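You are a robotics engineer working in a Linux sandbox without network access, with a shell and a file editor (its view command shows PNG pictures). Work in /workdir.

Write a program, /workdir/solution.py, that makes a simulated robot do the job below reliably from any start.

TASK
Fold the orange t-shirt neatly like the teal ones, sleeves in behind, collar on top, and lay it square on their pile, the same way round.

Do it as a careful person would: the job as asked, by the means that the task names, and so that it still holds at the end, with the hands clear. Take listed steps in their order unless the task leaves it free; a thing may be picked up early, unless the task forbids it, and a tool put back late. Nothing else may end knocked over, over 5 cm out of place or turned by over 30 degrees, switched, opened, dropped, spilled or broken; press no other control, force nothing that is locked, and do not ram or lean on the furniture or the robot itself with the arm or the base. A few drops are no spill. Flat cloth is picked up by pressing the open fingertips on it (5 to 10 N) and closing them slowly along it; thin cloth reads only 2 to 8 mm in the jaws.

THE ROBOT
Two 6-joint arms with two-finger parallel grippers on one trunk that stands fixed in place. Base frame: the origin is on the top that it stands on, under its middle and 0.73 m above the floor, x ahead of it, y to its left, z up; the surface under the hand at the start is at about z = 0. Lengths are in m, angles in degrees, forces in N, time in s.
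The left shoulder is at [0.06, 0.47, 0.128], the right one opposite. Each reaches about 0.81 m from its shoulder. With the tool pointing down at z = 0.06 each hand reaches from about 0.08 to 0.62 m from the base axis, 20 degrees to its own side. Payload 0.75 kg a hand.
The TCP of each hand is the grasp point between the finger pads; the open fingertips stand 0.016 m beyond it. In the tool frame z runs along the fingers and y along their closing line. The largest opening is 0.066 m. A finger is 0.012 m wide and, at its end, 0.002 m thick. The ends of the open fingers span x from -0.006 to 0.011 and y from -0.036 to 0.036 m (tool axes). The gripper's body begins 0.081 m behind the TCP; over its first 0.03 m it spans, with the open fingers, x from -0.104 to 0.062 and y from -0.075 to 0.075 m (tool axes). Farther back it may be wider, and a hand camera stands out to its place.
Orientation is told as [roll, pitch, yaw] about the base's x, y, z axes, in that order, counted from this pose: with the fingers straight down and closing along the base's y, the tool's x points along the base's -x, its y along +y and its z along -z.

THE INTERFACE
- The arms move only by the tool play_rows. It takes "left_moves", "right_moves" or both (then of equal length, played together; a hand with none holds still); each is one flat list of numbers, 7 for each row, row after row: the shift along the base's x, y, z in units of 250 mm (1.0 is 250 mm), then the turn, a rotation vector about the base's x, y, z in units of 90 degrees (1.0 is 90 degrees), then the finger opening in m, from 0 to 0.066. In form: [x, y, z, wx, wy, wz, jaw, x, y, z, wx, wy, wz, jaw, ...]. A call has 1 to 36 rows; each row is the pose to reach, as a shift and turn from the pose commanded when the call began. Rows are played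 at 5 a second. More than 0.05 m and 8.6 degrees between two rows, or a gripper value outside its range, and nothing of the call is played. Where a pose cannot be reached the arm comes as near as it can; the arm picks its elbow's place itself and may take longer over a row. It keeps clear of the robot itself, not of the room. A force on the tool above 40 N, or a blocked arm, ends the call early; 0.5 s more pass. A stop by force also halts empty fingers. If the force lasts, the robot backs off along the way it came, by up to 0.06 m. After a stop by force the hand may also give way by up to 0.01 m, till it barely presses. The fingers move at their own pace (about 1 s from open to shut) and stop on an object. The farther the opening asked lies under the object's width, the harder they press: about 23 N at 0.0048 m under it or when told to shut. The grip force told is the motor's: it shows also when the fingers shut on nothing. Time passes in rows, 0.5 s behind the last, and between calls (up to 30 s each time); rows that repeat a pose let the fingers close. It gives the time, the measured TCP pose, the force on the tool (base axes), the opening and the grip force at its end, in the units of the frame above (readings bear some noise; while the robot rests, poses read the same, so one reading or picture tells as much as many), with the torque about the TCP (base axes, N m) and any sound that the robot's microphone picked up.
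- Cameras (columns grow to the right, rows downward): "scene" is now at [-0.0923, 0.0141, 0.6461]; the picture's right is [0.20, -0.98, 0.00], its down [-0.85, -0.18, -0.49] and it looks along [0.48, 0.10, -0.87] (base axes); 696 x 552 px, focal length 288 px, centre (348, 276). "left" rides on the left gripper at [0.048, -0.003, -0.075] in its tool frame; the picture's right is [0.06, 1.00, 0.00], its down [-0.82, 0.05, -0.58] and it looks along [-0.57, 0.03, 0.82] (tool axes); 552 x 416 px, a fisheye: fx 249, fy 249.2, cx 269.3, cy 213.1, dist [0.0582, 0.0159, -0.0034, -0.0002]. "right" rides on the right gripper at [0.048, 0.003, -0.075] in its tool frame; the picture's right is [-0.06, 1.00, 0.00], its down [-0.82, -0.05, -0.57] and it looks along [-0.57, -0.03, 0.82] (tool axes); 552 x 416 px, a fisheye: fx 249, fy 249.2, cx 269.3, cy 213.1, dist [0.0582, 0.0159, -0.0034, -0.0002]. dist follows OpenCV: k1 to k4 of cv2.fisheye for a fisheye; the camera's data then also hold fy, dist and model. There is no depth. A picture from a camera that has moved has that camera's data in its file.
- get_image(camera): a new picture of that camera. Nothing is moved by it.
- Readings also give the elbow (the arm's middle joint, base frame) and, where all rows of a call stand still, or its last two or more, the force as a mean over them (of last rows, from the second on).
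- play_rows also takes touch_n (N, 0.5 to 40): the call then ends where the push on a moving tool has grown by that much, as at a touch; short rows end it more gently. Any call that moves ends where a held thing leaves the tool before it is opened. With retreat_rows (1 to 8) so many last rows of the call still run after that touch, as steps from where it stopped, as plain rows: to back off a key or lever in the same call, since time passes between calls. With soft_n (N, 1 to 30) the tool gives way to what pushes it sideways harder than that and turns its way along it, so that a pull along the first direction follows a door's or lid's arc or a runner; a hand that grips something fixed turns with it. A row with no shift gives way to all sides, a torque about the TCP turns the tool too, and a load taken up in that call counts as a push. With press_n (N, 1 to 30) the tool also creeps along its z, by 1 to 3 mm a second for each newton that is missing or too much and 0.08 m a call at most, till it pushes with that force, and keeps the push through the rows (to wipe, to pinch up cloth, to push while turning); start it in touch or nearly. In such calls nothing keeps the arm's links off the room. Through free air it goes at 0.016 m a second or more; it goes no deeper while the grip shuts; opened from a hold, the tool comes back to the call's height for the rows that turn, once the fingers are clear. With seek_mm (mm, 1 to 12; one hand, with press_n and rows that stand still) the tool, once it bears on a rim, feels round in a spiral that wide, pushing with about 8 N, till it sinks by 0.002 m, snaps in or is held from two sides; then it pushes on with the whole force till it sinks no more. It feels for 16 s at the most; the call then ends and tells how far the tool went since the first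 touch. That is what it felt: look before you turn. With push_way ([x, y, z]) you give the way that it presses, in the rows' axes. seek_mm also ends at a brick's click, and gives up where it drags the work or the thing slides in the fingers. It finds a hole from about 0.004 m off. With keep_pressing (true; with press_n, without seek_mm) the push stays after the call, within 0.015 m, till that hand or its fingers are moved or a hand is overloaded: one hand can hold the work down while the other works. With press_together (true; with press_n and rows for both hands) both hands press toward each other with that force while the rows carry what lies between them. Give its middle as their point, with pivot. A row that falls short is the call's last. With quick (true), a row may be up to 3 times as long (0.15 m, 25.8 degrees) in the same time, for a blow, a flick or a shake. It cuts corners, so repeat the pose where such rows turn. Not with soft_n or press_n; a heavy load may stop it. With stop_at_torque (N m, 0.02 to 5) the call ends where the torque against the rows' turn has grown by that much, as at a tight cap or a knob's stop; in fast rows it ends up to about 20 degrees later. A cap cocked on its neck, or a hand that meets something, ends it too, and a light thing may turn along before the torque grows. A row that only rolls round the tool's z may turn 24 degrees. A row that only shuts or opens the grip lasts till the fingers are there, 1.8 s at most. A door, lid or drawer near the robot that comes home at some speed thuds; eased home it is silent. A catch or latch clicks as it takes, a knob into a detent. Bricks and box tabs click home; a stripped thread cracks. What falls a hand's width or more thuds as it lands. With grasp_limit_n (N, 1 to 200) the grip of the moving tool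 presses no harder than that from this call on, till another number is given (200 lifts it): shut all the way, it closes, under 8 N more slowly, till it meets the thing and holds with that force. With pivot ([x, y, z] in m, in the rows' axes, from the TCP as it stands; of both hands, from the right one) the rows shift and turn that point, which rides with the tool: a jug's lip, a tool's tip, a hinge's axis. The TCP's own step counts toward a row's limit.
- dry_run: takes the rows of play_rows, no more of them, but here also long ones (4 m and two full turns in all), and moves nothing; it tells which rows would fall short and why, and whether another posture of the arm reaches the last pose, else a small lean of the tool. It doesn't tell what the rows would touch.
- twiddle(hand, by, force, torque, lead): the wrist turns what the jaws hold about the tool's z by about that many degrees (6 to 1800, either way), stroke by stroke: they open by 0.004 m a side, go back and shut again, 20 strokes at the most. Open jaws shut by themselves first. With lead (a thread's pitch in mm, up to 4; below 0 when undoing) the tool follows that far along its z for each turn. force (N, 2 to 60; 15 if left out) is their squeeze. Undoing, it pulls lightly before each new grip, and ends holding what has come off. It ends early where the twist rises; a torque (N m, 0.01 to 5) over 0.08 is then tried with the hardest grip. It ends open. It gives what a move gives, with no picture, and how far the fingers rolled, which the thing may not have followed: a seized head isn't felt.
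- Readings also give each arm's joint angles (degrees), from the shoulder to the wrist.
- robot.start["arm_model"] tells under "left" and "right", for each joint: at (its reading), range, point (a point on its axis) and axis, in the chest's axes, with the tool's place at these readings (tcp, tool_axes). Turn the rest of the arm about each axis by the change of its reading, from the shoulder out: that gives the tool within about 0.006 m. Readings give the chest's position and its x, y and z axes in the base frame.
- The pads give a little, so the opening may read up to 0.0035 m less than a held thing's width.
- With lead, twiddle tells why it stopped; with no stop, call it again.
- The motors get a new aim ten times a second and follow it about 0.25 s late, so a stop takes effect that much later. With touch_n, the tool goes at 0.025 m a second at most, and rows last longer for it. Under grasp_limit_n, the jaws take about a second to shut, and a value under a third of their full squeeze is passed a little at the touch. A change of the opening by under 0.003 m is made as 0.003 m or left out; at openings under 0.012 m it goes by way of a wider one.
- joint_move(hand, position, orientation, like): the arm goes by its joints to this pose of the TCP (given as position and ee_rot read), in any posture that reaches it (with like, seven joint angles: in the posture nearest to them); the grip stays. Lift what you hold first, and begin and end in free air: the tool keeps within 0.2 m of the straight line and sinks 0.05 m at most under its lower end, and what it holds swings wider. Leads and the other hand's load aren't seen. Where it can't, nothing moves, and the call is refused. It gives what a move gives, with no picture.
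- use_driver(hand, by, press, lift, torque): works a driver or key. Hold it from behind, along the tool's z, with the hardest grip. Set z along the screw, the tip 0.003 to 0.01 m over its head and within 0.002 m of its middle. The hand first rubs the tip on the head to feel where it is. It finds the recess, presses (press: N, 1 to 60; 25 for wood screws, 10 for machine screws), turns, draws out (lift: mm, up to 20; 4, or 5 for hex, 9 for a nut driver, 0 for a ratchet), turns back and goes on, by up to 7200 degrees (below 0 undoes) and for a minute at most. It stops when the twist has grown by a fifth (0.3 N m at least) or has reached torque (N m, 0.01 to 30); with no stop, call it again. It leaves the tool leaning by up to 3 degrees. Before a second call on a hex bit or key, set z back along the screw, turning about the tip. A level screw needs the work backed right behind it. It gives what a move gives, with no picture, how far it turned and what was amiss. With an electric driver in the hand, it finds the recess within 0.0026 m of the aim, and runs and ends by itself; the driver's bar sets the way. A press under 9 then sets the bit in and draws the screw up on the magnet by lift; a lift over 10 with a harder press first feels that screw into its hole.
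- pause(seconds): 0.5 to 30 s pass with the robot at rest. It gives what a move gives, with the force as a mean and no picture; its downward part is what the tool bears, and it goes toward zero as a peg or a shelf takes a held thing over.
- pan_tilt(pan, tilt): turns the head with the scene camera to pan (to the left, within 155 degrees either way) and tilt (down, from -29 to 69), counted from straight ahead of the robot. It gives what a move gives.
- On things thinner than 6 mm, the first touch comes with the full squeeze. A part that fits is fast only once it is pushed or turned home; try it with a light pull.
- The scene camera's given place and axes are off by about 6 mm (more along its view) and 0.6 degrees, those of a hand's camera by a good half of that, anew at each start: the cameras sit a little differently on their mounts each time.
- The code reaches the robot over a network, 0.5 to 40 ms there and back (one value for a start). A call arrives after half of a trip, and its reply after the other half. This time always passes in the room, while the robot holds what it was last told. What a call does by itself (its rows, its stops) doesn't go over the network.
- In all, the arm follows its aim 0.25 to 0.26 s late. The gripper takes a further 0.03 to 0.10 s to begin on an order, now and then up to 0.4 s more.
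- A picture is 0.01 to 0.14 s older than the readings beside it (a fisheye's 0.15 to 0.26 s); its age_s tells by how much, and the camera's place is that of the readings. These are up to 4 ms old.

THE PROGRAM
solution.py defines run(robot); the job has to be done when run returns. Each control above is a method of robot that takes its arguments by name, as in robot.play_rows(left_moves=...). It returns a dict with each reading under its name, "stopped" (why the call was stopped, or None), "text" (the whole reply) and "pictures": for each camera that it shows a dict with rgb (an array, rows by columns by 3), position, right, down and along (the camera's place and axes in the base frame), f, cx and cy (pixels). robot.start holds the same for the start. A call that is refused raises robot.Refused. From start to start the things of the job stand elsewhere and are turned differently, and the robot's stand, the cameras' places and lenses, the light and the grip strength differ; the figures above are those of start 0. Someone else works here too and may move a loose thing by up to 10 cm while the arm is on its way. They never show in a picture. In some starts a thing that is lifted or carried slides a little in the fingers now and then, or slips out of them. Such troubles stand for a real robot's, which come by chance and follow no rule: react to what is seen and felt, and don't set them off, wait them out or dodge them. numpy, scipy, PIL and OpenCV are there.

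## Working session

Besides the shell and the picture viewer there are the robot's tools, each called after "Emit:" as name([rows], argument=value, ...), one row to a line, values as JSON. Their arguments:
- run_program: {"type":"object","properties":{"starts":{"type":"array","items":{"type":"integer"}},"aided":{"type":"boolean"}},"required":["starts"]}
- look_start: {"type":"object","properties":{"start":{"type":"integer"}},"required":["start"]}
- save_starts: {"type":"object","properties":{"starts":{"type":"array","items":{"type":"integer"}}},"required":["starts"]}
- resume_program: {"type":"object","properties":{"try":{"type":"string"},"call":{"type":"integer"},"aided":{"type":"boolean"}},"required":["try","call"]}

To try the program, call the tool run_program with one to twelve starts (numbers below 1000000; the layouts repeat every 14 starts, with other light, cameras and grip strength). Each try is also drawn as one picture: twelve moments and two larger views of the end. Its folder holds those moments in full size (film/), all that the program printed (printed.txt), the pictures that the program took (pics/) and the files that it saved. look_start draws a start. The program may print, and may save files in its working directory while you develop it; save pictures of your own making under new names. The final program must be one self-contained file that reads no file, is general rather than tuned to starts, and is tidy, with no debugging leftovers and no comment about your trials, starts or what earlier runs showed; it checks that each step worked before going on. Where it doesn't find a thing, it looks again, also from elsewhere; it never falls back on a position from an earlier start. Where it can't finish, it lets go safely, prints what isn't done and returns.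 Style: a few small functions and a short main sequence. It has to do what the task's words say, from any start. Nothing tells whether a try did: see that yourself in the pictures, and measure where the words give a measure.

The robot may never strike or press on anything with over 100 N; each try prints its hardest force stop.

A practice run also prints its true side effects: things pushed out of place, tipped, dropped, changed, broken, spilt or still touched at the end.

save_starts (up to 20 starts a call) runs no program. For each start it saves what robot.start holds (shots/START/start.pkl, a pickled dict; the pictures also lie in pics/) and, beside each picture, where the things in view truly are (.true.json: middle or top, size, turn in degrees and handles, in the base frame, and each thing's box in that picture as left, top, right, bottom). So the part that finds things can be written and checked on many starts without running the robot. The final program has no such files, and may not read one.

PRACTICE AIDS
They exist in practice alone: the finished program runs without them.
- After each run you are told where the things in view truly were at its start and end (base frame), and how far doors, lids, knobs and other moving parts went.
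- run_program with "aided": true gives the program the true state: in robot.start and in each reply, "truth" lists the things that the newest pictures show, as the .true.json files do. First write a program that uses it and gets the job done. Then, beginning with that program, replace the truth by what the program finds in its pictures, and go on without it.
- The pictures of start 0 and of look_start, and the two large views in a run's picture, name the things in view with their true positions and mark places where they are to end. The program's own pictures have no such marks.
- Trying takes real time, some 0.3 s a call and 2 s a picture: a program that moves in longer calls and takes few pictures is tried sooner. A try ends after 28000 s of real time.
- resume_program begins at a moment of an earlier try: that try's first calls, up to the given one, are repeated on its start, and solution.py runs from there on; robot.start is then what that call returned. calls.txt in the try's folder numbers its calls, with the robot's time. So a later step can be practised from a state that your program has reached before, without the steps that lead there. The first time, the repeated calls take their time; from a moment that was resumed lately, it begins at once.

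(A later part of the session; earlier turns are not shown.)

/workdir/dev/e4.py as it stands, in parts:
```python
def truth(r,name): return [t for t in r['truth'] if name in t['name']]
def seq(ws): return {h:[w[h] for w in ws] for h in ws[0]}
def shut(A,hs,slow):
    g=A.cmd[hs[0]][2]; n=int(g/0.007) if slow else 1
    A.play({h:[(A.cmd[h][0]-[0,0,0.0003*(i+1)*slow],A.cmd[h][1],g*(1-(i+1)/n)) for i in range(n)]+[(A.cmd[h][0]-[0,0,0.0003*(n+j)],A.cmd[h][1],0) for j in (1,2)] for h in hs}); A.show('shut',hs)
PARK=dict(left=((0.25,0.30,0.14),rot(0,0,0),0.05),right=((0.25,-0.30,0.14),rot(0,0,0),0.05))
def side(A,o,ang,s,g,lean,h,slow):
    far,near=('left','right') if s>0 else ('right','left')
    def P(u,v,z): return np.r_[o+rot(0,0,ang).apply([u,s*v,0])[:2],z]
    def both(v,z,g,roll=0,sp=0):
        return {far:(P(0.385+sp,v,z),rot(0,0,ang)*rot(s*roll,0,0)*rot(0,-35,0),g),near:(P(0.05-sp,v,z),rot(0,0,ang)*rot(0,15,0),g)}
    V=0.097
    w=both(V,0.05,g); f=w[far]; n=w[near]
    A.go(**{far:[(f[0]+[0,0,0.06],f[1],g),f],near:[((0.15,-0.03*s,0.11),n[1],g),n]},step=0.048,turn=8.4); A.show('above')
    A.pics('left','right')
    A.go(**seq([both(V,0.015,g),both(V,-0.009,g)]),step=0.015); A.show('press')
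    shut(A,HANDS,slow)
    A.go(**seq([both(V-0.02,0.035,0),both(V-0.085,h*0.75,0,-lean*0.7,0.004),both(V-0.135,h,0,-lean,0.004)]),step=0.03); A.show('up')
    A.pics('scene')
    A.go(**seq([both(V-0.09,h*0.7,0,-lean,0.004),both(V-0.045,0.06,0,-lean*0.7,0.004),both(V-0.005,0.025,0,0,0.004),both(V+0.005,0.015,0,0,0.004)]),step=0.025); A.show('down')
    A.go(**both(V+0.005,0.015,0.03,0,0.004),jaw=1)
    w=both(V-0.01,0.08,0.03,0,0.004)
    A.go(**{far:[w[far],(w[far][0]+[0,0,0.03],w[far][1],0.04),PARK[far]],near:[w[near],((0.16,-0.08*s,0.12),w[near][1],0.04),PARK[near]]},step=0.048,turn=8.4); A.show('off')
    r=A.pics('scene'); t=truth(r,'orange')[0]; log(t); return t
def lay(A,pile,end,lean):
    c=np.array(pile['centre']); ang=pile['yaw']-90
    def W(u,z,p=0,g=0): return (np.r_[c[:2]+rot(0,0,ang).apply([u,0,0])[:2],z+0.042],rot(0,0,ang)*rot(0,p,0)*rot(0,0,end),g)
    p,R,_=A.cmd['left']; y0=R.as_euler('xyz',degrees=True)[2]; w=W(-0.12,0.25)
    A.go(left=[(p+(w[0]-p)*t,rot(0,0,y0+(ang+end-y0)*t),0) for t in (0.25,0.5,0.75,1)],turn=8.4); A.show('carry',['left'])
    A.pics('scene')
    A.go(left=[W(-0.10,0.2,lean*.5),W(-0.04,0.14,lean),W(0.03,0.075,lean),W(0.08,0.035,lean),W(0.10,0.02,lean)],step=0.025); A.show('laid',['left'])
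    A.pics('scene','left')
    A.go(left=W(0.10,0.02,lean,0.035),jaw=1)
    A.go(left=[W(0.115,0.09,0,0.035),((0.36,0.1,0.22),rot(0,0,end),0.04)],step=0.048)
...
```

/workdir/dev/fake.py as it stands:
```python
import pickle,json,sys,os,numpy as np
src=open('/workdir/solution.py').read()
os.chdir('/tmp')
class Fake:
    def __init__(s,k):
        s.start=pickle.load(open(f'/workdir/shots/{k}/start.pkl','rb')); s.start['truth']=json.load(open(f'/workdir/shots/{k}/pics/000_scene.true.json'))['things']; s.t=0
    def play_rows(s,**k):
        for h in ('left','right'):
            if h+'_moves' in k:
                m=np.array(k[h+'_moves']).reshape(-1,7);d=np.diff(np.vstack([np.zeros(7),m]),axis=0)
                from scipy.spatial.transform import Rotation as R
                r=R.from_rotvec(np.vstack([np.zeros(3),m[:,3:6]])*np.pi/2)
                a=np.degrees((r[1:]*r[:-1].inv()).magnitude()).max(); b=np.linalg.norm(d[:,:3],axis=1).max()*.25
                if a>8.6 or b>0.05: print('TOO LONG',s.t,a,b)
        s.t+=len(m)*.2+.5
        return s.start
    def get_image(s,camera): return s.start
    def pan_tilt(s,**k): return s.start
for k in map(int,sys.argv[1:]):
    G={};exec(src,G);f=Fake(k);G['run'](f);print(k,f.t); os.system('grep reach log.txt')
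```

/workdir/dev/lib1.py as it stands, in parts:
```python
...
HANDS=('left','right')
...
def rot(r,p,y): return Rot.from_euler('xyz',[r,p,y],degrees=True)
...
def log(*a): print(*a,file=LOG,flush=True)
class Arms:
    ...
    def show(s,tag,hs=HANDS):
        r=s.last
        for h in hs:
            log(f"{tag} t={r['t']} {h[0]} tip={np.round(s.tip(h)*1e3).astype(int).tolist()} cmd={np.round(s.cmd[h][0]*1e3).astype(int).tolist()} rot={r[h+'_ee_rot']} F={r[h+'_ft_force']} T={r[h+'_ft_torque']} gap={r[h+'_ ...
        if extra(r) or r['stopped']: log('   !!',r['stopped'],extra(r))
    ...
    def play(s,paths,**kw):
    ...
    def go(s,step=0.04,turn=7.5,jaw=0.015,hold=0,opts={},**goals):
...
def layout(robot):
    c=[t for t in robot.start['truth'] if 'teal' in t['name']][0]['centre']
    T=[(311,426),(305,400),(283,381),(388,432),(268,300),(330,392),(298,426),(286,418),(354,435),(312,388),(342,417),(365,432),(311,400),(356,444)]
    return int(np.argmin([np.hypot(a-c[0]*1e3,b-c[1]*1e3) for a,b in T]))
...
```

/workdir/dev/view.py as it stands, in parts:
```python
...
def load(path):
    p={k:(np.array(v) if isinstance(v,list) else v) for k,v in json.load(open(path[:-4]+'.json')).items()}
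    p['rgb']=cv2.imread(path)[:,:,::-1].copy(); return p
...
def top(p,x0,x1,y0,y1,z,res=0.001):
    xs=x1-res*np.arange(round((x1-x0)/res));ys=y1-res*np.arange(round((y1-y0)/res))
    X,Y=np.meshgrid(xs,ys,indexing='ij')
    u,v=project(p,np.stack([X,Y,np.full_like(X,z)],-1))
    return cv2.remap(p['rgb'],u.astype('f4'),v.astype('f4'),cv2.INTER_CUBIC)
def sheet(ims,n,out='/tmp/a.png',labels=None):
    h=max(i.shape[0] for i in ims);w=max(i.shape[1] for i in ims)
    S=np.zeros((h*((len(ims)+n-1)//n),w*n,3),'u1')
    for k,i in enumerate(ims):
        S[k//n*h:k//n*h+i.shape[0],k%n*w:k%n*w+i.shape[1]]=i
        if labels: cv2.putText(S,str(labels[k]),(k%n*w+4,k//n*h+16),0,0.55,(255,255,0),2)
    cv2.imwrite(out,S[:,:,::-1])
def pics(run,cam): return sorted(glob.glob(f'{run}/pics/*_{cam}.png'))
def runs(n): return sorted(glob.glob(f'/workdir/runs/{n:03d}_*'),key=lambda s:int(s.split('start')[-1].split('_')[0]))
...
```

View /tmp/a.png

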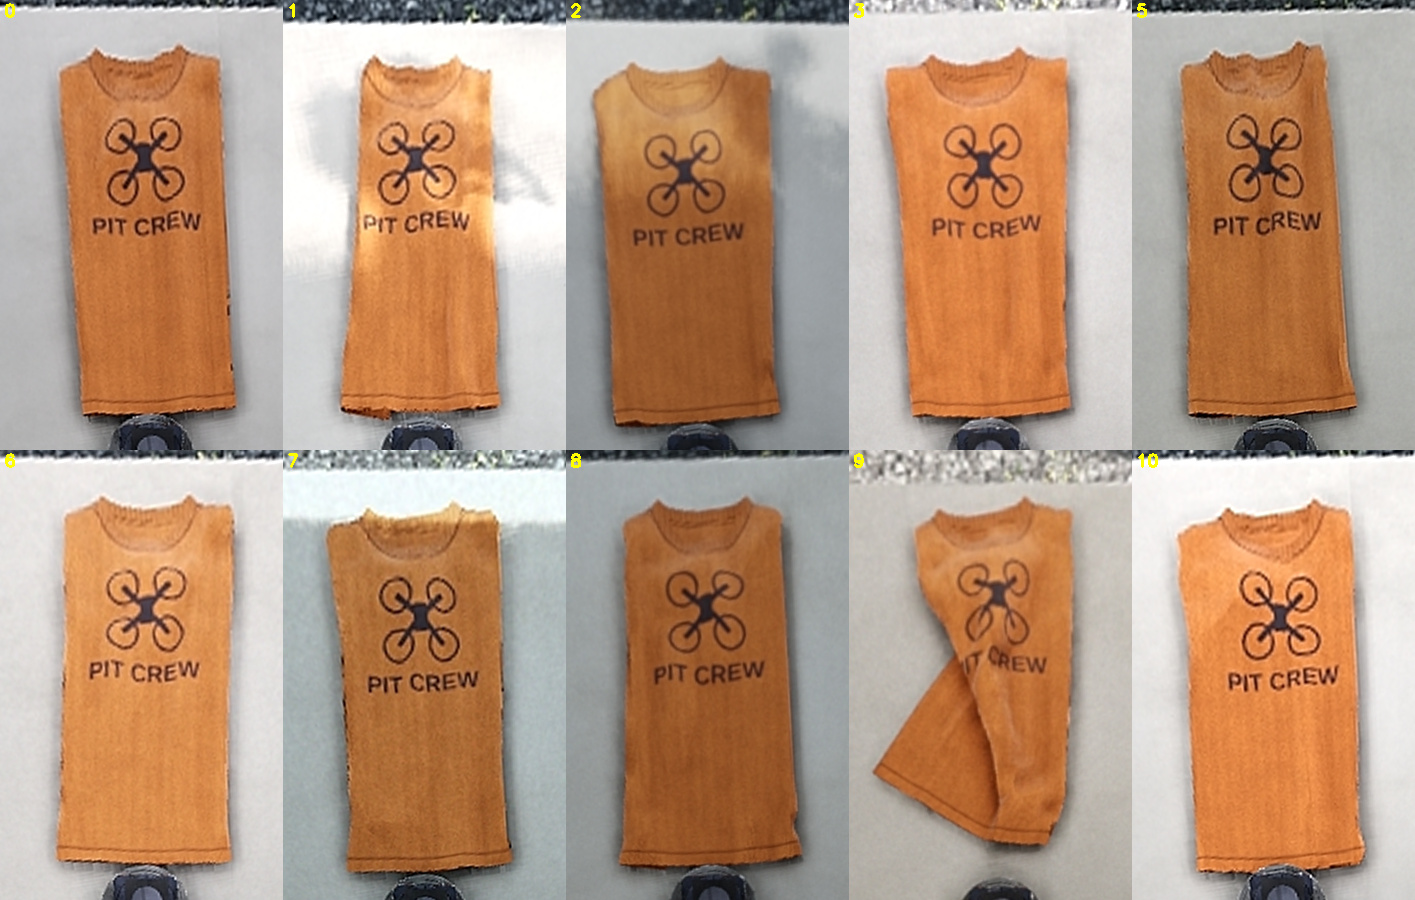

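View /tmp/b.png

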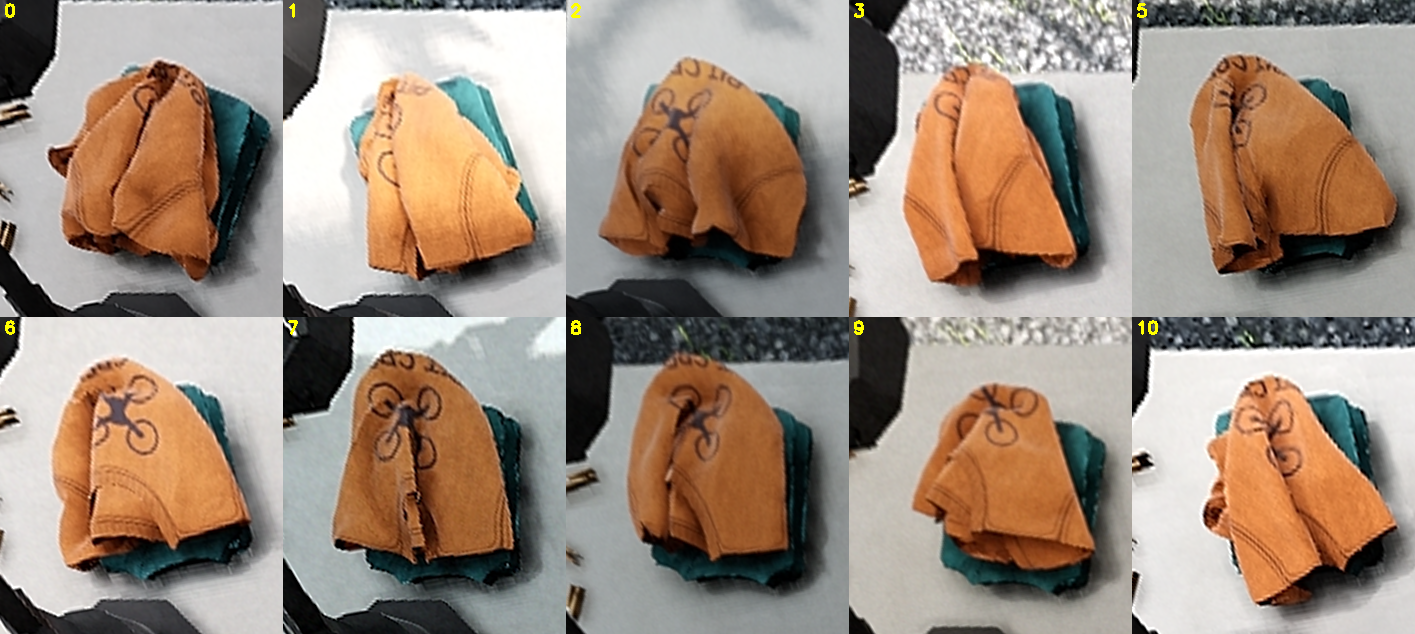

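```bash
cd /workdir; python3 - <<'E'
import sys;sys.path.insert(0,'/workdir/dev')
from view import *
R=runs(6)
ims=[]
for r in R[5:8]:
    S=pics(r,'scene')
    ims+=[load(S[6])['rgb'][60:400,200:560],top(load(S[7]),0.1,0.5,-0.2,0.2,0.02,0.0012),load(S[8])['rgb'][60:400,200:560],load(pics(r,'right')[-1])['rgb'][:340,192:]]
sheet(ims,4)
E
grep -h "shut\|press" runs/006_start[678]/log.txt | cut -c1-170 | tail -28; grep -h corners runs/006_start[678]/log.txt | cut -c1-330 | grep -v '^\['
```

```text
press t=5.9 l tip=[442, 101, 8] cmd=[441, 102, -9] rot=[-1.6, -36.5, 2.3] F=[-1.9, -0.2, 12.0] T=[0.14, 0.08, 0.13] gap=0.0493 gf=0.0
press t=5.9 r tip=[106, 93, 4] cmd=[106, 91, -9] rot=[0.6, 14.2, 2.3] F=[2.9, 8.4, 17.1] T=[0.07, 0.05, 0.08] gap=0.049 gf=0.0
shut t=13.6 l tip=[442, 98, 8] cmd=[441, 102, -12] rot=[-1.5, -36.7, 1.8] F=[-3.4, 2.9, 13.1] T=[-0.07, -0.03, -0.09] gap=0.0063 gf=4.0
shut t=13.6 r tip=[106, 94, 4] cmd=[106, 91, -12] rot=[1.2, 14.1, 2.0] F=[-0.9, -4.8, 11.5] T=[0.16, 0.04, -0.02] gap=0.0059 gf=5.0
press t=26.5 l tip=[115, -80, 3] cmd=[115, -80, -9] rot=[-0.7, 14.1, 3.1] F=[2.6, -5.1, 15.6] T=[0.42, 0.01, -0.05] gap=0.05 gf=0.9
press t=26.5 r tip=[452, -62, 8] cmd=[449, -65, -9] rot=[1.1, -36.6, 2.1] F=[-0.2, 1.3, 10.9] T=[0.01, 0.07, -0.1] gap=0.05 gf=0.0
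shut t=35.0 l tip=[114, -81, 3] cmd=[115, -80, -12] rot=[-1.1, 14.4, 2.6] F=[-0.2, 3.4, 12.4] T=[0.07, -0.04, 0.0] gap=0.0059 gf=4.4
shut t=35.0 r tip=[452, -60, 7] cmd=[449, -65, -12] rot=[1.1, -37.3, 2.3] F=[-2.4, 0.0, 13.5] T=[0.12, 0.08, 0.04] gap=0.0066 gf=3.0
press t=50.4 l tip=[272, 56, 8] cmd=[271, 59, -7] rot=[-0.2, -26.9, -87.4] F=[-0.3, 2.2, 13.3] T=[0.19, 0.02, -0.03] gap=0.0595 gf=0.0
press t=50.4 r tip=[281, -47, 11] cmd=[277, -51, -7] rot=[-1.1, -27.4, 93.5] F=[-2.1, -2.5, 16.6] T=[-0.05, -0.21, -0.07] gap=0.0588 gf=0.0
shut t=53.6 l tip=[273, 55, 9] cmd=[273, 55, 9] rot=[-0.3, -27.2, -86.8] F=[0.2, 0.6, 3.6] T=[0.05, 0.02, -0.05] gap=0.0157 gf=0.1
shut t=53.6 r tip=[282, -46, 11] cmd=[282, -46, 11] rot=[-1.1, -27.7, 93.2] F=[-0.2, 0.4, 6.5] T=[-0.16, 0.16, 0.14] gap=0.0157 gf=0.0
press t=66.9 l tip=[195, -1, 5] cmd=[193, 3, -7] rot=[0.2, -3.3, -87.0] F=[1.0, -2.2, 12.9] T=[0.27, -0.19, 0.12] gap=0.0584 gf=0.1
shut t=74.4 l tip=[201, -2, 4] cmd=[193, 3, -10] rot=[1.0, -3.9, -86.9] F=[2.1, -1.2, 13.7] T=[0.17, -0.12, -0.03] gap=0.008 gf=10.5
press t=4.9 l tip=[442, 102, 5] cmd=[441, 102, -9] rot=[-0.8, -36.2, 1.8] F=[-0.5, -0.8, 10.9] T=[0.32, 0.07, 0.15] gap=0.0396 gf=0.3
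press t=4.9 r tip=[108, 91, 5] cmd=[106, 91, -9] rot=[0.9, 14.2, 1.6] F=[2.1, 9.0, 16.4] T=[-0.54, -0.04, 0.05] gap=0.0403 gf=0.9
shut t=10.8 l tip=[442, 101, 5] cmd=[441, 102, -10] rot=[-1.3, -36.3, 1.9] F=[-0.7, 2.3, 10.4] T=[-0.01, -0.06, -0.09] gap=0.0041 gf=8.5
shut t=10.8 r tip=[107, 91, 5] cmd=[106, 91, -10] rot=[1.4, 14.3, 1.8] F=[0.4, -0.1, 12.9] T=[-0.14, -0.04, 0.02] gap=0.0034 gf=22.8
press t=25.4 l tip=[112, -82, 5] cmd=[112, -80, -9] rot=[-1.7, 14.2, 1.8] F=[2.4, -10.1, 16.0] T=[0.57, 0.01, -0.06] gap=0.0398 gf=0.4
press t=25.4 r tip=[449, -71, 6] cmd=[447, -72, -9] rot=[1.1, -36.3, 1.5] F=[-0.5, 0.5, 11.6] T=[-0.3, 0.02, -0.14] gap=0.0391 gf=0.0
shut t=31.3 l tip=[112, -82, 5] cmd=[112, -80, -10] rot=[-1.9, 14.6, 1.3] F=[1.3, -2.1, 14.2] T=[0.23, 0.04, -0.04] gap=0.0038 gf=22.8
shut t=31.3 r tip=[449, -71, 6] cmd=[447, -72, -10] rot=[1.3, -36.4, 1.4] F=[-1.1, -1.0, 11.2] T=[-0.11, -0.02, -0.04] gap=0.0043 gf=7.1
press t=46.6 l tip=[273, 58, 9] cmd=[270, 60, -7] rot=[-0.8, -26.6, -88.7] F=[0.1, 0.2, 13.5] T=[0.12, 0.18, -0.07] gap=0.0499 gf=0.0
press t=46.6 r tip=[274, -46, 9] cmd=[272, -50, -7] rot=[0.5, -26.5, 90.6] F=[0.6, -1.0, 13.6] T=[-0.17, 0.18, 0.1] gap=0.0485 gf=0.1
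shut t=48.7 l tip=[273, 56, 9] cmd=[270, 60, -8] rot=[-0.3, -26.9, -89.1] F=[1.4, -0.9, 14.1] T=[-0.02, 0.09, 0.0] gap=0.0072 gf=13.5
shut t=48.7 r tip=[273, -44, 9] cmd=[272, -50, -8] rot=[0.3, -26.8, 90.7] F=[1.9, 2.8, 13.8] T=[-0.18, 0.22, 0.08] gap=0.0082 gf=16.3
press t=62.5 l tip=[185, 4, 4] cmd=[184, 5, -7] rot=[-0.9, -0.9, -89.2] F=[0.2, -1.7, 10.5] T=[0.22, -0.25, 0.06] gap=0.0602 gf=0.1
shut t=65.0 l tip=[189, 4, 4] cmd=[184, 5, -8] rot=[-0.4, -1.1, -89.1] F=[1.8, -1.1, 13.2] T=[0.06, -0.16, -0.01] gap=0.0062 gf=17.4
{'name': 'orange t-shirt', 'centre': [0.29, -0.007, 0.005], 'corners': [[0.473, 0.121, 0.012], [0.062, 0.115, 0.003], [0.059, -0.146, 0.002], [0.406, -0.231, 0.002]], 'top_z': 0.021, 'own_corners': [[0.062, 0.057, 0.002], [0.059, -0.146, 0.002], [0.406, -0.231, 0.002], [0.397, -0.013, 0.001]], 'lies_open': 0.8, 'neck': [0.488, 0
{'name': 'orange t-shirt', 'centre': [0.291, -0.003, 0.006], 'corners': [[0.474, 0.097, 0.004], [0.065, 0.106, 0.002], [0.064, -0.103, 0.007], [0.473, -0.101, 0.015]], 'top_z': 0.023, 'own_corners': [[0.063, 0.046, 0.002], [0.064, -0.047, 0.002], [0.4, 0.009, 0.005], [0.4, -0.042, 0.001]], 'lies_open': 0.58, 'neck': [0.486, -0.0
{'name': 'orange t-shirt', 'centre': [0.279, -0.004, 0.013], 'corners': [[0.36, 0.135, 0.019], [0.169, 0.09, 0.022], [0.197, -0.105, 0.014], [0.362, -0.156, 0.006]], 'top_z': 0.039, 'own_corners': [[0.365, 0.082, 0.007], [0.331, -0.082, 0.002], [0.352, -0.079, 0.002], [0.344, 0.018, 0.006]], 'lies_open': 0.36, 'neck': [0.39, 0.0
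{'name': 'orange t-shirt', 'centre': [0.293, -0.004, 0.005], 'corners': [[0.465, 0.138, 0.005], [0.062, 0.104, 0.018], [0.068, -0.152, 0.002], [0.418, -0.221, 0.002]], 'top_z': 0.024, 'own_corners': [[0.066, 0.048, 0.002], [0.068, -0.152, 0.002], [0.418, -0.221, 0.002], [0.404, 0.03, 0.001]], 'lies_open': 0.79, 'neck': [0.491, 0
{'name': 'orange t-shirt', 'centre': [0.292, 0.003, 0.007], 'corners': [[0.464, 0.116, 0.005], [0.063, 0.093, 0.002], [0.076, -0.107, 0.002], [0.475, -0.092, 0.006]], 'top_z': 0.025, 'own_corners': [[0.067, 0.036, 0.002], [0.068, -0.048, 0.002], [0.41, 0.023, 0.006], [0.401, 0.012, 0.001]], 'lies_open': 0.56, 'neck': [0.488, 0.0
{'name': 'orange t-shirt', 'centre': [0.271, 0.007, 0.015], 'corners': [[0.354, 0.139, 0.012], [0.169, 0.09, 0.018], [0.188, -0.085, 0.047], [0.377, -0.112, 0.007]], 'top_z': 0.052, 'own_corners': [[0.32, 0.126, 0.008], [0.35, -0.069, 0.005], [0.344, -0.004, 0.004], [0.337, 0.035, 0.004]], 'lies_open': 0.33, 'neck': [0.392, 0.01
{'name': 'orange t-shirt', 'centre': [0.29, -0.009, 0.005], 'corners': [[0.066, 0.119, 0.004], [0.064, -0.151, 0.002], [0.411, -0.227, 0.002], [0.475, 0.107, 0.005]], 'top_z': 0.021, 'own_corners': [[0.057, 0.073, 0.002], [0.064, -0.151, 0.002], [0.411, -0.227, 0.002], [0.372, 0.001, 0.001]], 'lies_open': 0.8, 'neck': [0.489, 0.
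{'name': 'orange t-shirt', 'centre': [0.287, 0.003, 0.007], 'corners': [[0.466, 0.104, 0.003], [0.061, 0.111, 0.009], [0.069, -0.106, 0.011], [0.475, -0.08, 0.01]], 'top_z': 0.025, 'own_corners': [[0.056, 0.067, 0.002], [0.072, -0.053, 0.002], [0.4, 0.041, 0.005], [0.371, -0.007, 0.001]], 'lies_open': 0.56, 'neck': [0.485, 0.008
{'name': 'orange t-shirt', 'centre': [0.261, 0.006, 0.014], 'corners': [[0.354, 0.125, 0.019], [0.169, 0.095, 0.019], [0.17, -0.086, 0.019], [0.362, -0.098, 0.022]], 'top_z': 0.046, 'own_corners': [[0.355, 0.095, 0.007], [0.344, -0.071, 0.006], [0.322, 0.019, 0.008], [0.303, 0.021, 0.005]], 'lies_open': 0.31, 'neck': [0.378, 0.0
```

View /tmp/a.png

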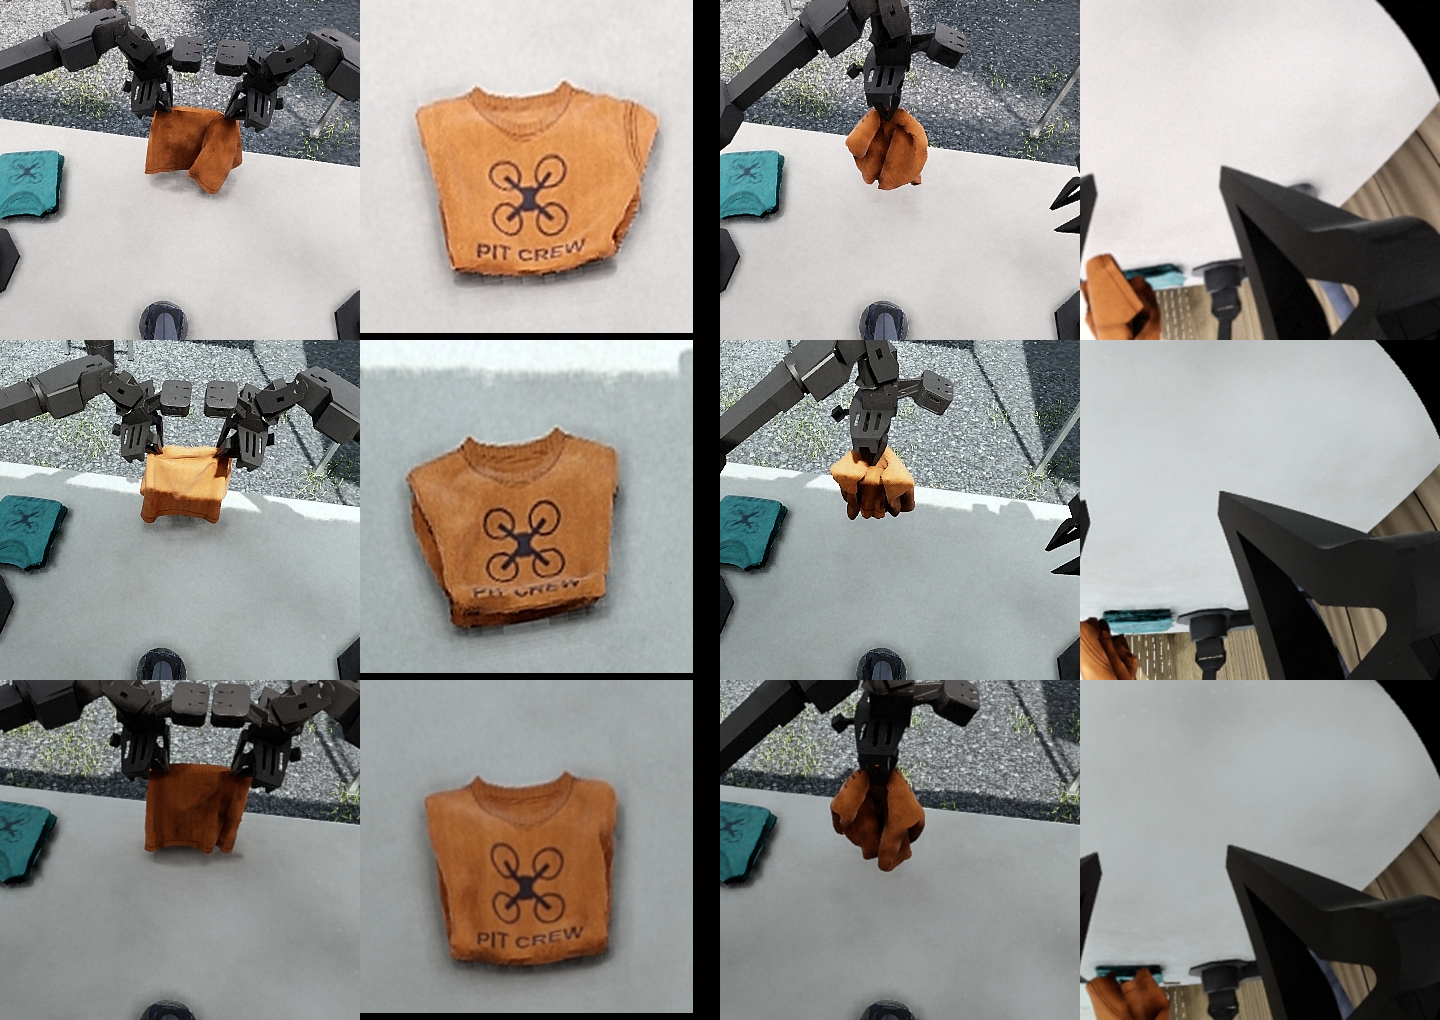

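```bash
cd /workdir; grep "shut" runs/006_start9/log.txt | cut -c1-170 | head -4; python3 - <<'E'
s=open('dev/e4.py').read()
s=s[:s.index('def lay(')]
a=s.index('def shut(');b=s.index('PARK=')
s=s[:a]+'''def shut(A,hs,slow=1):
    g=A.cmd[hs[0]][2]; n=int((g-0.014)/0.007)+1
    plan=[(0.0012*(i%2)-0.0012,g+(0.014-g)*(i+1)/n) for i in range(n)]+[(0.0015*j,0) for j in range(1,6)]
    A.play({h:[(A.cmd[h][0]+[0,0,dz],A.cmd[h][1],q) for dz,q in plan] for h in hs}); A.show('shut',hs)
'''+s[b:]
s=s.replace("A.pics('scene')\n    A.go(**seq([both(V-0.09","A.go(**seq([both(V-0.09")
open('dev/side.py','w').write(s)
E
cat > dev/e5.py <<'E'
def frame(t):
    c=np.array(t['corners'])[:,:2]; neck=np.array(t['neck'])[:2]
    o=np.argsort(-np.linalg.norm(c-neck,axis=1)); e=c[o[:2]].mean(0); d=c[o[2:]].mean(0)-e
    return e,neck,np.degrees(np.arctan2(d[1],d[0]))
def halfZ(A,t,H,g):
    hem,neck,ang=frame(t)
    def both(x,z,g,p=0,lean=18):
        return {h:(np.r_[neck+rot(0,0,ang).apply([x,s*0.066,0])[:2],z],rot(0,0,ang)*rot(0,p,0)*rot(-s*lean,0,0)*rot(0,0,s*90),g) for h,s in (('left',1),('right',-1))}
    A.go(**seq([both(-0.035,0.12,g),both(-0.035,0.05,g)]),step=0.048,turn=8.4); A.show('above'); A.pics('left','right')
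    A.go(**seq([both(-0.035,0.015,g),both(-0.035,-0.007,g)]),step=0.015); A.show('press')
    shut(A,HANDS)
    A.go(**seq([both(-0.05,0.1,0),both(-0.02,H-0.08,0,-15,30),both(-0.01,H,0,-25,35)]),step=0.04); A.show('up'); A.pics('scene')
    A.go(**seq([both(-0.15,H-0.03,0,-20,30),both(-0.26,(H+0.2)/2-0.02,0,-10),both(-0.345,0.19,0,0)]),step=0.03); A.show('near'); log(truth(A.pics('scene'),'orange'))
    A.go(**seq([both(-0.28,0.19,0,10),both(-0.2,0.14,0,20),both(-0.13,0.07,0,20),both(-0.095,0.03,0,15)]),step=0.025); A.show('down')
    A.go(**both(-0.095,0.03,0.035,15),jaw=1)
    w=both(-0.09,0.1,0.035)
    A.go(**{h:[w[h],(PARK[h][0],w[h][1],0.05)] for h in HANDS},step=0.048)
    t=truth(A.pics('scene'),'orange')[0]; log(t); return t
def halfR(A,t,H,g):
    hem,neck,ang=frame(t)
    def both(x,z,g,p=0,lean=18):
        return {h:(np.r_[neck+rot(0,0,ang).apply([x-0.222,s*0.06,0])[:2],z],rot(0,0,ang)*rot(0,p,0)*rot(-s*lean,0,0)*rot(0,0,s*90),g) for h,s in (('left',1),('right',-1))}
    A.go(**seq([both(0,0.12,g),both(0,0.05,g)]),step=0.048,turn=8.4); A.show('above'); A.pics('left','right')
    A.go(**seq([both(0,0.015,g),both(0,-0.007,g)]),step=0.015); A.show('press')
    shut(A,HANDS)
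    A.go(**seq([both(0.03,0.06,0),both(0.17,H-0.05,0,-15),both(0.18,H,0,-25)]),step=0.03); A.show('up'); A.pics('scene')
    A.go(**seq([both(0.05,H-0.02,0,-25),both(-0.05,0.1,0,-20),both(-0.13,0.045,0,-10),both(-0.15,0.025,0,-5)]),step=0.03); A.show('down')
    A.go(**both(-0.15,0.025,0.035,-5),jaw=1)
    w=both(-0.14,0.1,0.035)
    A.go(**{h:[w[h],(PARK[h][0],w[h][1],0.05)] for h in HANDS},step=0.048)
    t=truth(A.pics('scene'),'orange')[0]; log(t); return t
def yaws(A,p,y1,g,n=4):
    p0,R,_=A.cmd['left']; y0=A.yaw; A.yaw=y1
    return [(p0+(np.array(p)-p0)*t,rot(0,0,y0+(y1-y0)*t),g) for t in np.arange(1,n+1)/n]
def twist(A,t,pile,z):
    e,neck,ang=frame(t); c=(e+neck)/2; pa=pile['yaw']-90
    goal=np.array(pile['centre'][:2])+rot(0,0,pa).apply([0,-0.27,0])[:2]; goal[0]=max(goal[0],0.22)
    A.yaw=90; A.go(left=yaws(A,np.r_[c,0.06],ang+90,0.066,1)); A.go(left=yaws(A,np.r_[c,z],ang+90,0.066,1),step=0.015); A.show('press',['left'])
    A.go(left=yaws(A,np.r_[goal,z],pa-90,0.066),turn=7); A.show('turned',['left'])
    A.go(left=yaws(A,np.r_[goal,0.08],pa-90,0.066,1)+[((0.4,0.42,0.17),rot(0,0,pa),0.066)],turn=8.4)
    t=truth(A.pics('scene'),'orange')[0]; log(t); return t
def drag(A,t,pile,zc,du,lean):
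    e,neck,ang=frame(t); ang=ang+180 if ang<0 else ang-180; pa=pile['yaw']-90
    cs=np.array(t['corners'])[:,:2]; c=(e+neck)/2; half=np.sort((cs-c)@rot(0,0,ang).apply([0,1,0])[:2])[2:].mean()
    def P(v,z,g,r=0): return (np.r_[c+rot(0,0,ang).apply([du,half+v,0])[:2],z],rot(0,0,ang)*rot(-r,0,0),g)
    def W(v,z,g,r=0): return (np.r_[np.array(pile['centre'][:2])+rot(0,0,pa).apply([du,half+v,0])[:2],z],rot(0,0,pa)*rot(-r,0,0),g)
    A.go(left=[P(-0.017,0.09,0.06),P(-0.017,0.05,0.06)],step=0.048); A.pics('left')
    A.go(left=[P(-0.017,0.015,0.06),P(-0.017,-0.008,0.06)],step=0.015); A.show('press',['left'])
    shut(A,['left']); A.pics('left')
    A.go(left=[P(-0.017,zc*0.6,0,lean*.6),W(-0.20,zc,0,lean)],step=0.02); A.pics('scene')
    A.go(left=[W(-0.12,zc,0,lean)],step=0.02); A.pics('scene')
    A.go(left=[W(-0.06,(zc+0.06)/2,0,lean),W(-0.025,0.06,0,lean)],step=0.02); A.show('laid',['left']); A.pics('scene','left')
    A.go(left=W(-0.025,0.06,0.035,lean),jaw=1)
    A.go(left=[W(0.02,0.11,0.035,lean),W(-0.05,0.2,0.035),((0.36,0.1,0.22),rot(0,0,0),0.04)],step=0.048)
def run(robot):
    A=Arms(robot); k=layout(robot); pile=max(truth(robot.start,'teal'),key=lambda t:t['centre'][2])
    f,H,g2,zp,zc,du,lean={0:(halfZ,0.43,0.05,0,0.08,0,45),1:(halfZ,0.36,0.05,0.004,0.11,0,45),2:(halfZ,0.30,0.05,-0.004,0.14,0,45),3:(halfZ,0.40,0.04,0,0.08,0.04,45),5:(halfZ,0.33,0.04,0.004,0.11,0.04,45),
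       6:(halfR,0.18,0.045,0,0.09,0,0),7:(halfR,0.15,0.045,0.004,0.12,0,20),8:(halfZ,0.36,0.06,0,0.065,0,60),9:(halfR,0.20,0.045,-0.004,0.10,0,60),10:(halfZ,0.33,0.05,0.008,0.10,-0.02,45)}[k]
    log(k,f,H,g2,zp,zc,du,lean)
    robot.pan_tilt(pan=10,tilt=60); A.pics('scene')
    t=side(A,np.array([0.0595,-0.0075]),1.9,1,0.045,10,0.175,1)
    c=np.array(t['own_corners'])[:,:2]; d=c[2]-c[1]
    ang=1.9+np.degrees(np.arctan2(d[1],d[0])-np.arctan2(-0.074,0.35))
    o=c[1]+rot(0,0,ang).apply([0,0.1665,0])[:2]
    t=side(A,o,ang,-1,0.045,10,0.17,1)
    t=f(A,t,H,g2)
    t=twist(A,t,pile,zp)
    drag(A,t,pile,zc,du,lean)
    r=A.pics('scene');log(r['truth'], time.time()-A.t0)
E
cat dev/lib1.py dev/side.py dev/e5.py > solution.py; python3 dev/fake.py 0 2 6 9
```

```text
shut t=10.7 l tip=[443, 103, 4] cmd=[441, 102, -10] rot=[-0.9, -36.3, 1.7] F=[-0.8, 2.2, 8.9] T=[0.02, -0.05, -0.04] gap=0.004 gf=7.0
shut t=10.7 r tip=[109, 90, 2] cmd=[106, 91, -10] rot=[0.9, 14.4, 1.7] F=[1.0, 4.0, 11.7] T=[-0.23, -0.04, 0.06] gap=0.0 gf=2.6
shut t=25.2 l tip=[138, -73, 10] cmd=[139, -71, -10] rot=[-2.0, 14.3, 0.0] F=[-2.9, 9.7, 15.6] T=[-0.04, -0.13, 0.03] gap=0.0022 gf=32.8
shut t=25.2 r tip=[475, -70, 6] cmd=[474, -71, -10] rot=[1.3, -36.3, 0.1] F=[-0.9, 1.3, 9.9] T=[-0.07, 0.07, -0.06] gap=0.0027 gf=33.0
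0 88.80000000000001
2 87.60000000000001
6 82.50000000000001
9 84.90000000000002
```

Emit:
run_program(starts=[0,1,2,3,5,6,7,8,9,10], aided=true)

```text
start 0: the program ran to its end; ended at 94 s after 55 calls; force stops 0; side effects: none; picture: runs/007_start0/film.png
truly, at the start (base frame, m): orange t-shirt middle [0.291, 0.0, 0.002], its own corners (two of the hem, then the upper outer ends) [[0.054, 0.159, 0.002], [0.065, -0.174, 0.002], [0.415, -0.248, 0.003], [0.397, 0.256, 0.003]], the middle of its top edge [0.494, 0.007, 0.002], 100% lying open; folded teal t-shirt middle [0.311, 0.426, 0.031], turned 71.0 degrees; folded teal t-shirt middle [0.313, 0.42, 0.01], turned 69.0 degrees
truly, at the end (base frame, m): orange t-shirt middle [0.328, 0.41, 0.053], its own corners (two of the hem, then the upper outer ends) [[0.265, 0.36, 0.036], [0.315, 0.499, 0.051], [0.31, 0.438, 0.054], [0.29, 0.414, 0.046]], the middle of its top edge [0.237, 0.423, 0.043], 29% lying open; folded teal t-shirt middle [0.317, 0.44, 0.01], turned 72.0 degrees; folded teal t-shirt middle [0.317, 0.452, 0.031], turned 76.0 degrees

start 1: the program ran to its end; ended at 84 s after 55 calls; force stops 0; side effects: none; picture: runs/007_start1/film.png
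truly, at the start (base frame, m): orange t-shirt middle [0.291, 0.0, 0.002], its own corners (two of the hem, then the upper outer ends) [[0.054, 0.159, 0.002], [0.065, -0.174, 0.002], [0.415, -0.248, 0.003], [0.397, 0.256, 0.003]], the middle of its top edge [0.494, 0.007, 0.002], 100% lying open; folded teal t-shirt middle [0.305, 0.4, 0.031], turned 111.0 degrees; folded teal t-shirt middle [0.307, 0.396, 0.01], turned 108.0 degrees
truly, at the end (base frame, m): orange t-shirt middle [0.3, 0.404, 0.06], its own corners (two of the hem, then the upper outer ends) [[0.251, 0.309, 0.029], [0.215, 0.451, 0.044], [0.305, 0.41, 0.053], [0.38, 0.33, 0.055]], the middle of its top edge [0.211, 0.375, 0.043], 25% lying open; folded teal t-shirt middle [0.301, 0.407, 0.01], turned 107.0 degrees; folded teal t-shirt middle [0.292, 0.427, 0.031], turned 109.0 degrees

start 2: the program ran to its end; ended at 87 s after 55 calls; force stops 0; side effects: none; picture: runs/007_start2/film.png
truly, at the start (base frame, m): orange t-shirt middle [0.291, 0.0, 0.002], its own corners (two of the hem, then the upper outer ends) [[0.054, 0.159, 0.002], [0.065, -0.174, 0.002], [0.415, -0.248, 0.003], [0.397, 0.256, 0.003]], the middle of its top edge [0.494, 0.007, 0.002], 100% lying open; folded teal t-shirt middle [0.283, 0.381, 0.031], turned 84.0 degrees; folded teal t-shirt middle [0.285, 0.383, 0.01], turned 81.0 degrees
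truly, at the end (base frame, m): orange t-shirt middle [0.289, 0.356, 0.055], its own corners (two of the hem, then the upper outer ends) [[0.291, 0.285, 0.02], [0.256, 0.391, 0.044], [0.283, 0.365, 0.067], [0.308, 0.276, 0.046]], the middle of its top edge [0.225, 0.334, 0.043], 27% lying open; folded teal t-shirt middle [0.283, 0.381, 0.031], turned 84.0 degrees; folded teal t-shirt middle [0.285, 0.383, 0.01], turned 81.0 degrees

start 3: the program ran to its end; ended at 88 s after 55 calls; force stops 0; side effects: none; picture: runs/007_start3/film.png
truly, at the start (base frame, m): orange t-shirt middle [0.291, 0.0, 0.002], its own corners (two of the hem, then the upper outer ends) [[0.054, 0.159, 0.002], [0.065, -0.174, 0.002], [0.415, -0.248, 0.003], [0.397, 0.256, 0.003]], the middle of its top edge [0.494, 0.007, 0.002], 100% lying open; folded teal t-shirt middle [0.388, 0.432, 0.031], turned 97.0 degrees; folded teal t-shirt middle [0.388, 0.424, 0.01], turned 94.0 degrees
truly, at the end (base frame, m): orange t-shirt middle [0.417, 0.423, 0.048], its own corners (two of the hem, then the upper outer ends) [[0.379, 0.278, 0.002], [0.329, 0.48, 0.043], [0.393, 0.422, 0.048], [0.438, 0.388, 0.047]], the middle of its top edge [0.325, 0.389, 0.043], 34% lying open; folded teal t-shirt middle [0.387, 0.436, 0.031], turned 98.0 degrees; folded teal t-shirt middle [0.387, 0.426, 0.01], turned 95.0 degrees

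start 5: the program ran to its end; ended at 87 s after 55 calls; force stops 0; side effects: none; picture: runs/007_start5/film.png
truly, at the start (base frame, m): orange t-shirt middle [0.291, 0.0, 0.002], its own corners (two of the hem, then the upper outer ends) [[0.054, 0.159, 0.002], [0.065, -0.174, 0.002], [0.415, -0.248, 0.003], [0.397, 0.256, 0.003]], the middle of its top edge [0.494, 0.007, 0.002], 100% lying open; folded teal t-shirt middle [0.33, 0.392, 0.031], turned 101.0 degrees; folded teal t-shirt middle [0.331, 0.382, 0.01], turned 99.0 degrees
truly, at the end (base frame, m): orange t-shirt middle [0.377, 0.391, 0.054], its own corners (two of the hem, then the upper outer ends) [[0.413, 0.304, 0.002], [0.341, 0.394, 0.043], [0.379, 0.486, 0.06], [0.438, 0.344, 0.06]], the middle of its top edge [0.263, 0.344, 0.045], 29% lying open; folded teal t-shirt middle [0.327, 0.401, 0.031], turned 106.0 degrees; folded teal t-shirt middle [0.33, 0.387, 0.01], turned 100.0 degrees

start 6: the program ran to its end; ended at 79 s after 53 calls; force stops 0; side effects: none; picture: runs/007_start6/film.png
truly, at the start (base frame, m): orange t-shirt middle [0.291, 0.0, 0.002], its own corners (two of the hem, then the upper outer ends) [[0.054, 0.159, 0.002], [0.065, -0.174, 0.002], [0.415, -0.248, 0.003], [0.397, 0.256, 0.003]], the middle of its top edge [0.494, 0.007, 0.002], 100% lying open; folded teal t-shirt middle [0.298, 0.426, 0.031], turned 104.0 degrees; folded teal t-shirt middle [0.299, 0.417, 0.01], turned 101.0 degrees
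truly, at the end (base frame, m): orange t-shirt middle [0.259, 0.0, 0.013], its own corners (two of the hem, then the upper outer ends) [[0.301, 0.048, 0.001], [0.311, -0.045, 0.001], [0.321, 0.014, 0.017], [0.289, 0.029, 0.01]], the middle of its top edge [0.377, -0.013, 0.002], 31% lying open; folded teal t-shirt middle [0.298, 0.426, 0.031], turned 104.0 degrees; folded teal t-shirt middle [0.299, 0.417, 0.01], turned 101.0 degrees

start 7: the program ran to its end; ended at 85 s after 53 calls; force stops 0; side effects: none; picture: runs/007_start7/film.png
truly, at the start (base frame, m): orange t-shirt middle [0.291, 0.0, 0.002], its own corners (two of the hem, then the upper outer ends) [[0.054, 0.159, 0.002], [0.065, -0.174, 0.002], [0.415, -0.248, 0.003], [0.397, 0.256, 0.003]], the middle of its top edge [0.494, 0.007, 0.002], 100% lying open; folded teal t-shirt middle [0.286, 0.418, 0.031], turned 90.0 degrees; folded teal t-shirt middle [0.287, 0.416, 0.01], turned 88.0 degrees
truly, at the end (base frame, m): orange t-shirt middle [0.286, -0.002, 0.014], its own corners (two of the hem, then the upper outer ends) [[0.266, 0.035, 0.001], [0.261, -0.029, 0.001], [0.337, 0.021, 0.005], [0.325, -0.029, 0.002]], the middle of its top edge [0.41, -0.008, 0.002], 31% lying open; clothes peg middle [0.39, 0.66, 0.005], turned 110.0 degrees; clothes peg middle [0.31, 0.68, 0.005], turned 55.0 degrees; clothes peg middle [0.22, 0.66, 0.005], turned 165.0 degrees; folded teal t-shirt middle [0.286, 0.418, 0.031], turned 90.0 degrees; folded teal t-shirt middle [0.287, 0.416, 0.01], turned 88.0 degrees

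start 8: the program ran to its end; ended at 88 s after 55 calls; force stops 0; side effects: none; picture: runs/007_start8/film.png
truly, at the start (base frame, m): orange t-shirt middle [0.291, 0.0, 0.002], its own corners (two of the hem, then the upper outer ends) [[0.054, 0.159, 0.002], [0.065, -0.174, 0.002], [0.415, -0.248, 0.003], [0.397, 0.256, 0.003]], the middle of its top edge [0.494, 0.007, 0.002], 100% lying open; folded teal t-shirt middle [0.354, 0.435, 0.031], turned 86.0 degrees; folded teal t-shirt middle [0.355, 0.435, 0.01], turned 84.0 degrees
truly, at the end (base frame, m): orange t-shirt middle [0.356, 0.423, 0.052], its own corners (two of the hem, then the upper outer ends) [[0.319, 0.356, 0.007], [0.302, 0.486, 0.043], [0.35, 0.421, 0.051], [0.389, 0.391, 0.049]], the middle of its top edge [0.235, 0.439, 0.039], 27% lying open; folded teal t-shirt middle [0.356, 0.466, 0.031], turned 86.0 degrees

start 9: the program ran to its end; ended at 78 s after 53 calls; force stops 0; side effects: none; picture: runs/007_start9/film.png
truly, at the start (base frame, m): orange t-shirt middle [0.291, 0.0, 0.002], its own corners (two of the hem, then the upper outer ends) [[0.054, 0.159, 0.002], [0.065, -0.174, 0.002], [0.415, -0.248, 0.003], [0.397, 0.256, 0.003]], the middle of its top edge [0.494, 0.007, 0.002], 100% lying open; folded teal t-shirt middle [0.312, 0.388, 0.031], turned 84.0 degrees; folded teal t-shirt middle [0.314, 0.391, 0.01], turned 81.0 degrees
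truly, at the end (base frame, m): orange t-shirt middle [0.256, 0.012, 0.012], its own corners (two of the hem, then the upper outer ends) [[0.347, 0.077, 0.014], [0.339, -0.044, 0.006], [0.32, 0.024, 0.01], [0.303, -0.001, 0.005]], the middle of its top edge [0.373, 0.007, 0.002], 32% lying open; folded teal t-shirt middle [0.312, 0.388, 0.031], turned 84.0 degrees; folded teal t-shirt middle [0.314, 0.391, 0.01], turned 81.0 degrees; clothes peg middle [0.39, 0.66, 0.005], turned 110.0 degrees

start 10: the program ran to its end; ended at 87 s after 55 calls; force stops 1, the hardest at 54 N; side effects: none; picture: runs/007_start10/film.png
truly, at the start (base frame, m): orange t-shirt middle [0.291, 0.0, 0.002], its own corners (two of the hem, then the upper outer ends) [[0.054, 0.159, 0.002], [0.065, -0.174, 0.002], [0.415, -0.248, 0.003], [0.397, 0.256, 0.003]], the middle of its top edge [0.494, 0.007, 0.002], 100% lying open; folded teal t-shirt middle [0.342, 0.417, 0.031], turned 98.0 degrees; folded teal t-shirt middle [0.342, 0.409, 0.01], turned 95.0 degrees
truly, at the end (base frame, m): orange t-shirt middle [0.269, 0.357, 0.021], its own corners (two of the hem, then the upper outer ends) [[0.384, 0.378, 0.029], [0.277, 0.37, 0.001], [0.312, 0.344, 0.009], [0.239, 0.323, 0.035]], the middle of its top edge [0.299, 0.29, 0.013], 20% lying open; folded teal t-shirt middle [0.407, 0.486, 0.01], turned 77.0 degrees; folded teal t-shirt middle [0.418, 0.492, 0.031], turned 78.0 degrees
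```

```bash
cd /workdir; grep -H '!!\|reach' runs/007*/log.txt | cut -c1-200; python3 - <<'E'
import sys;sys.path.insert(0,'/workdir/dev')
from view import *
R=runs(7)
L=[r.split('start')[-1] for r in R]
print([len(pics(r,'scene')) for r in R])
sheet([top(load(pics(r,'scene')[-6]),0.08,0.52,-0.17,0.17,0.02,0.0012) for r in R],5,labels=L)
def c(r): return json.load(open(f'/workdir/shots/{r.split("start")[-1]}/pics/000_scene.true.json'))['things'][1]['centre']
sheet([top(load(pics(r,'scene')[-5]),0.1,0.48,-0.03,0.31,0.02,0.0012) for r in R]+[top(load(pics(r,'scene')[-1]),c(r)[0]-.19,c(r)[0]+.19,c(r)[1]-.17,c(r)[1]+.17,0.06,0.0012) for r in R],5,'/tmp/b.png',labels=L+L)
E
```

```text
runs/007_start10/log.txt:   !! stopped in row 7 (left hand): the force on the tool passed its limit at 54 N (the readings are from after the stop); the commanded pose is now the measured one ['stops s
runs/007_start6/log.txt:   !! None ['left hand out of reach, approached as far as the arm can: row 9 (row 9: joint 6 at its end (1 is at the shoulder); short by 0.01 m and 0.0 degrees)']
runs/007_start6/log.txt:   !! None ['left hand out of reach, approached as far as the arm can: row 3 (row 3: joint 6 at its end (1 is at the shoulder); short by 0.013 m and 1.0 degrees)']
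runs/007_start7/log.txt:   !! None ['left hand out of reach, approached as far as the arm can: row 8 (row 8: joint 6 at its end (1 is at the shoulder); short by 0.011 m and 1.0 degrees)']
runs/007_start9/log.txt:   !! None ['left hand out of reach, approached as far as the arm can: row 11 (row 11: joint 6 at its end (1 is at the shoulder); short by 0.025 m and 2.0 degrees)']
runs/007_start9/log.txt:   !! None ['left hand out of reach, approached as far as the arm can: row 1 (row 1: joint 6 at its end (1 is at the shoulder); short by 0.01 m and 1.0 degrees)']
[12, 12, 12, 12, 12, 11, 11, 12, 11, 12]
```

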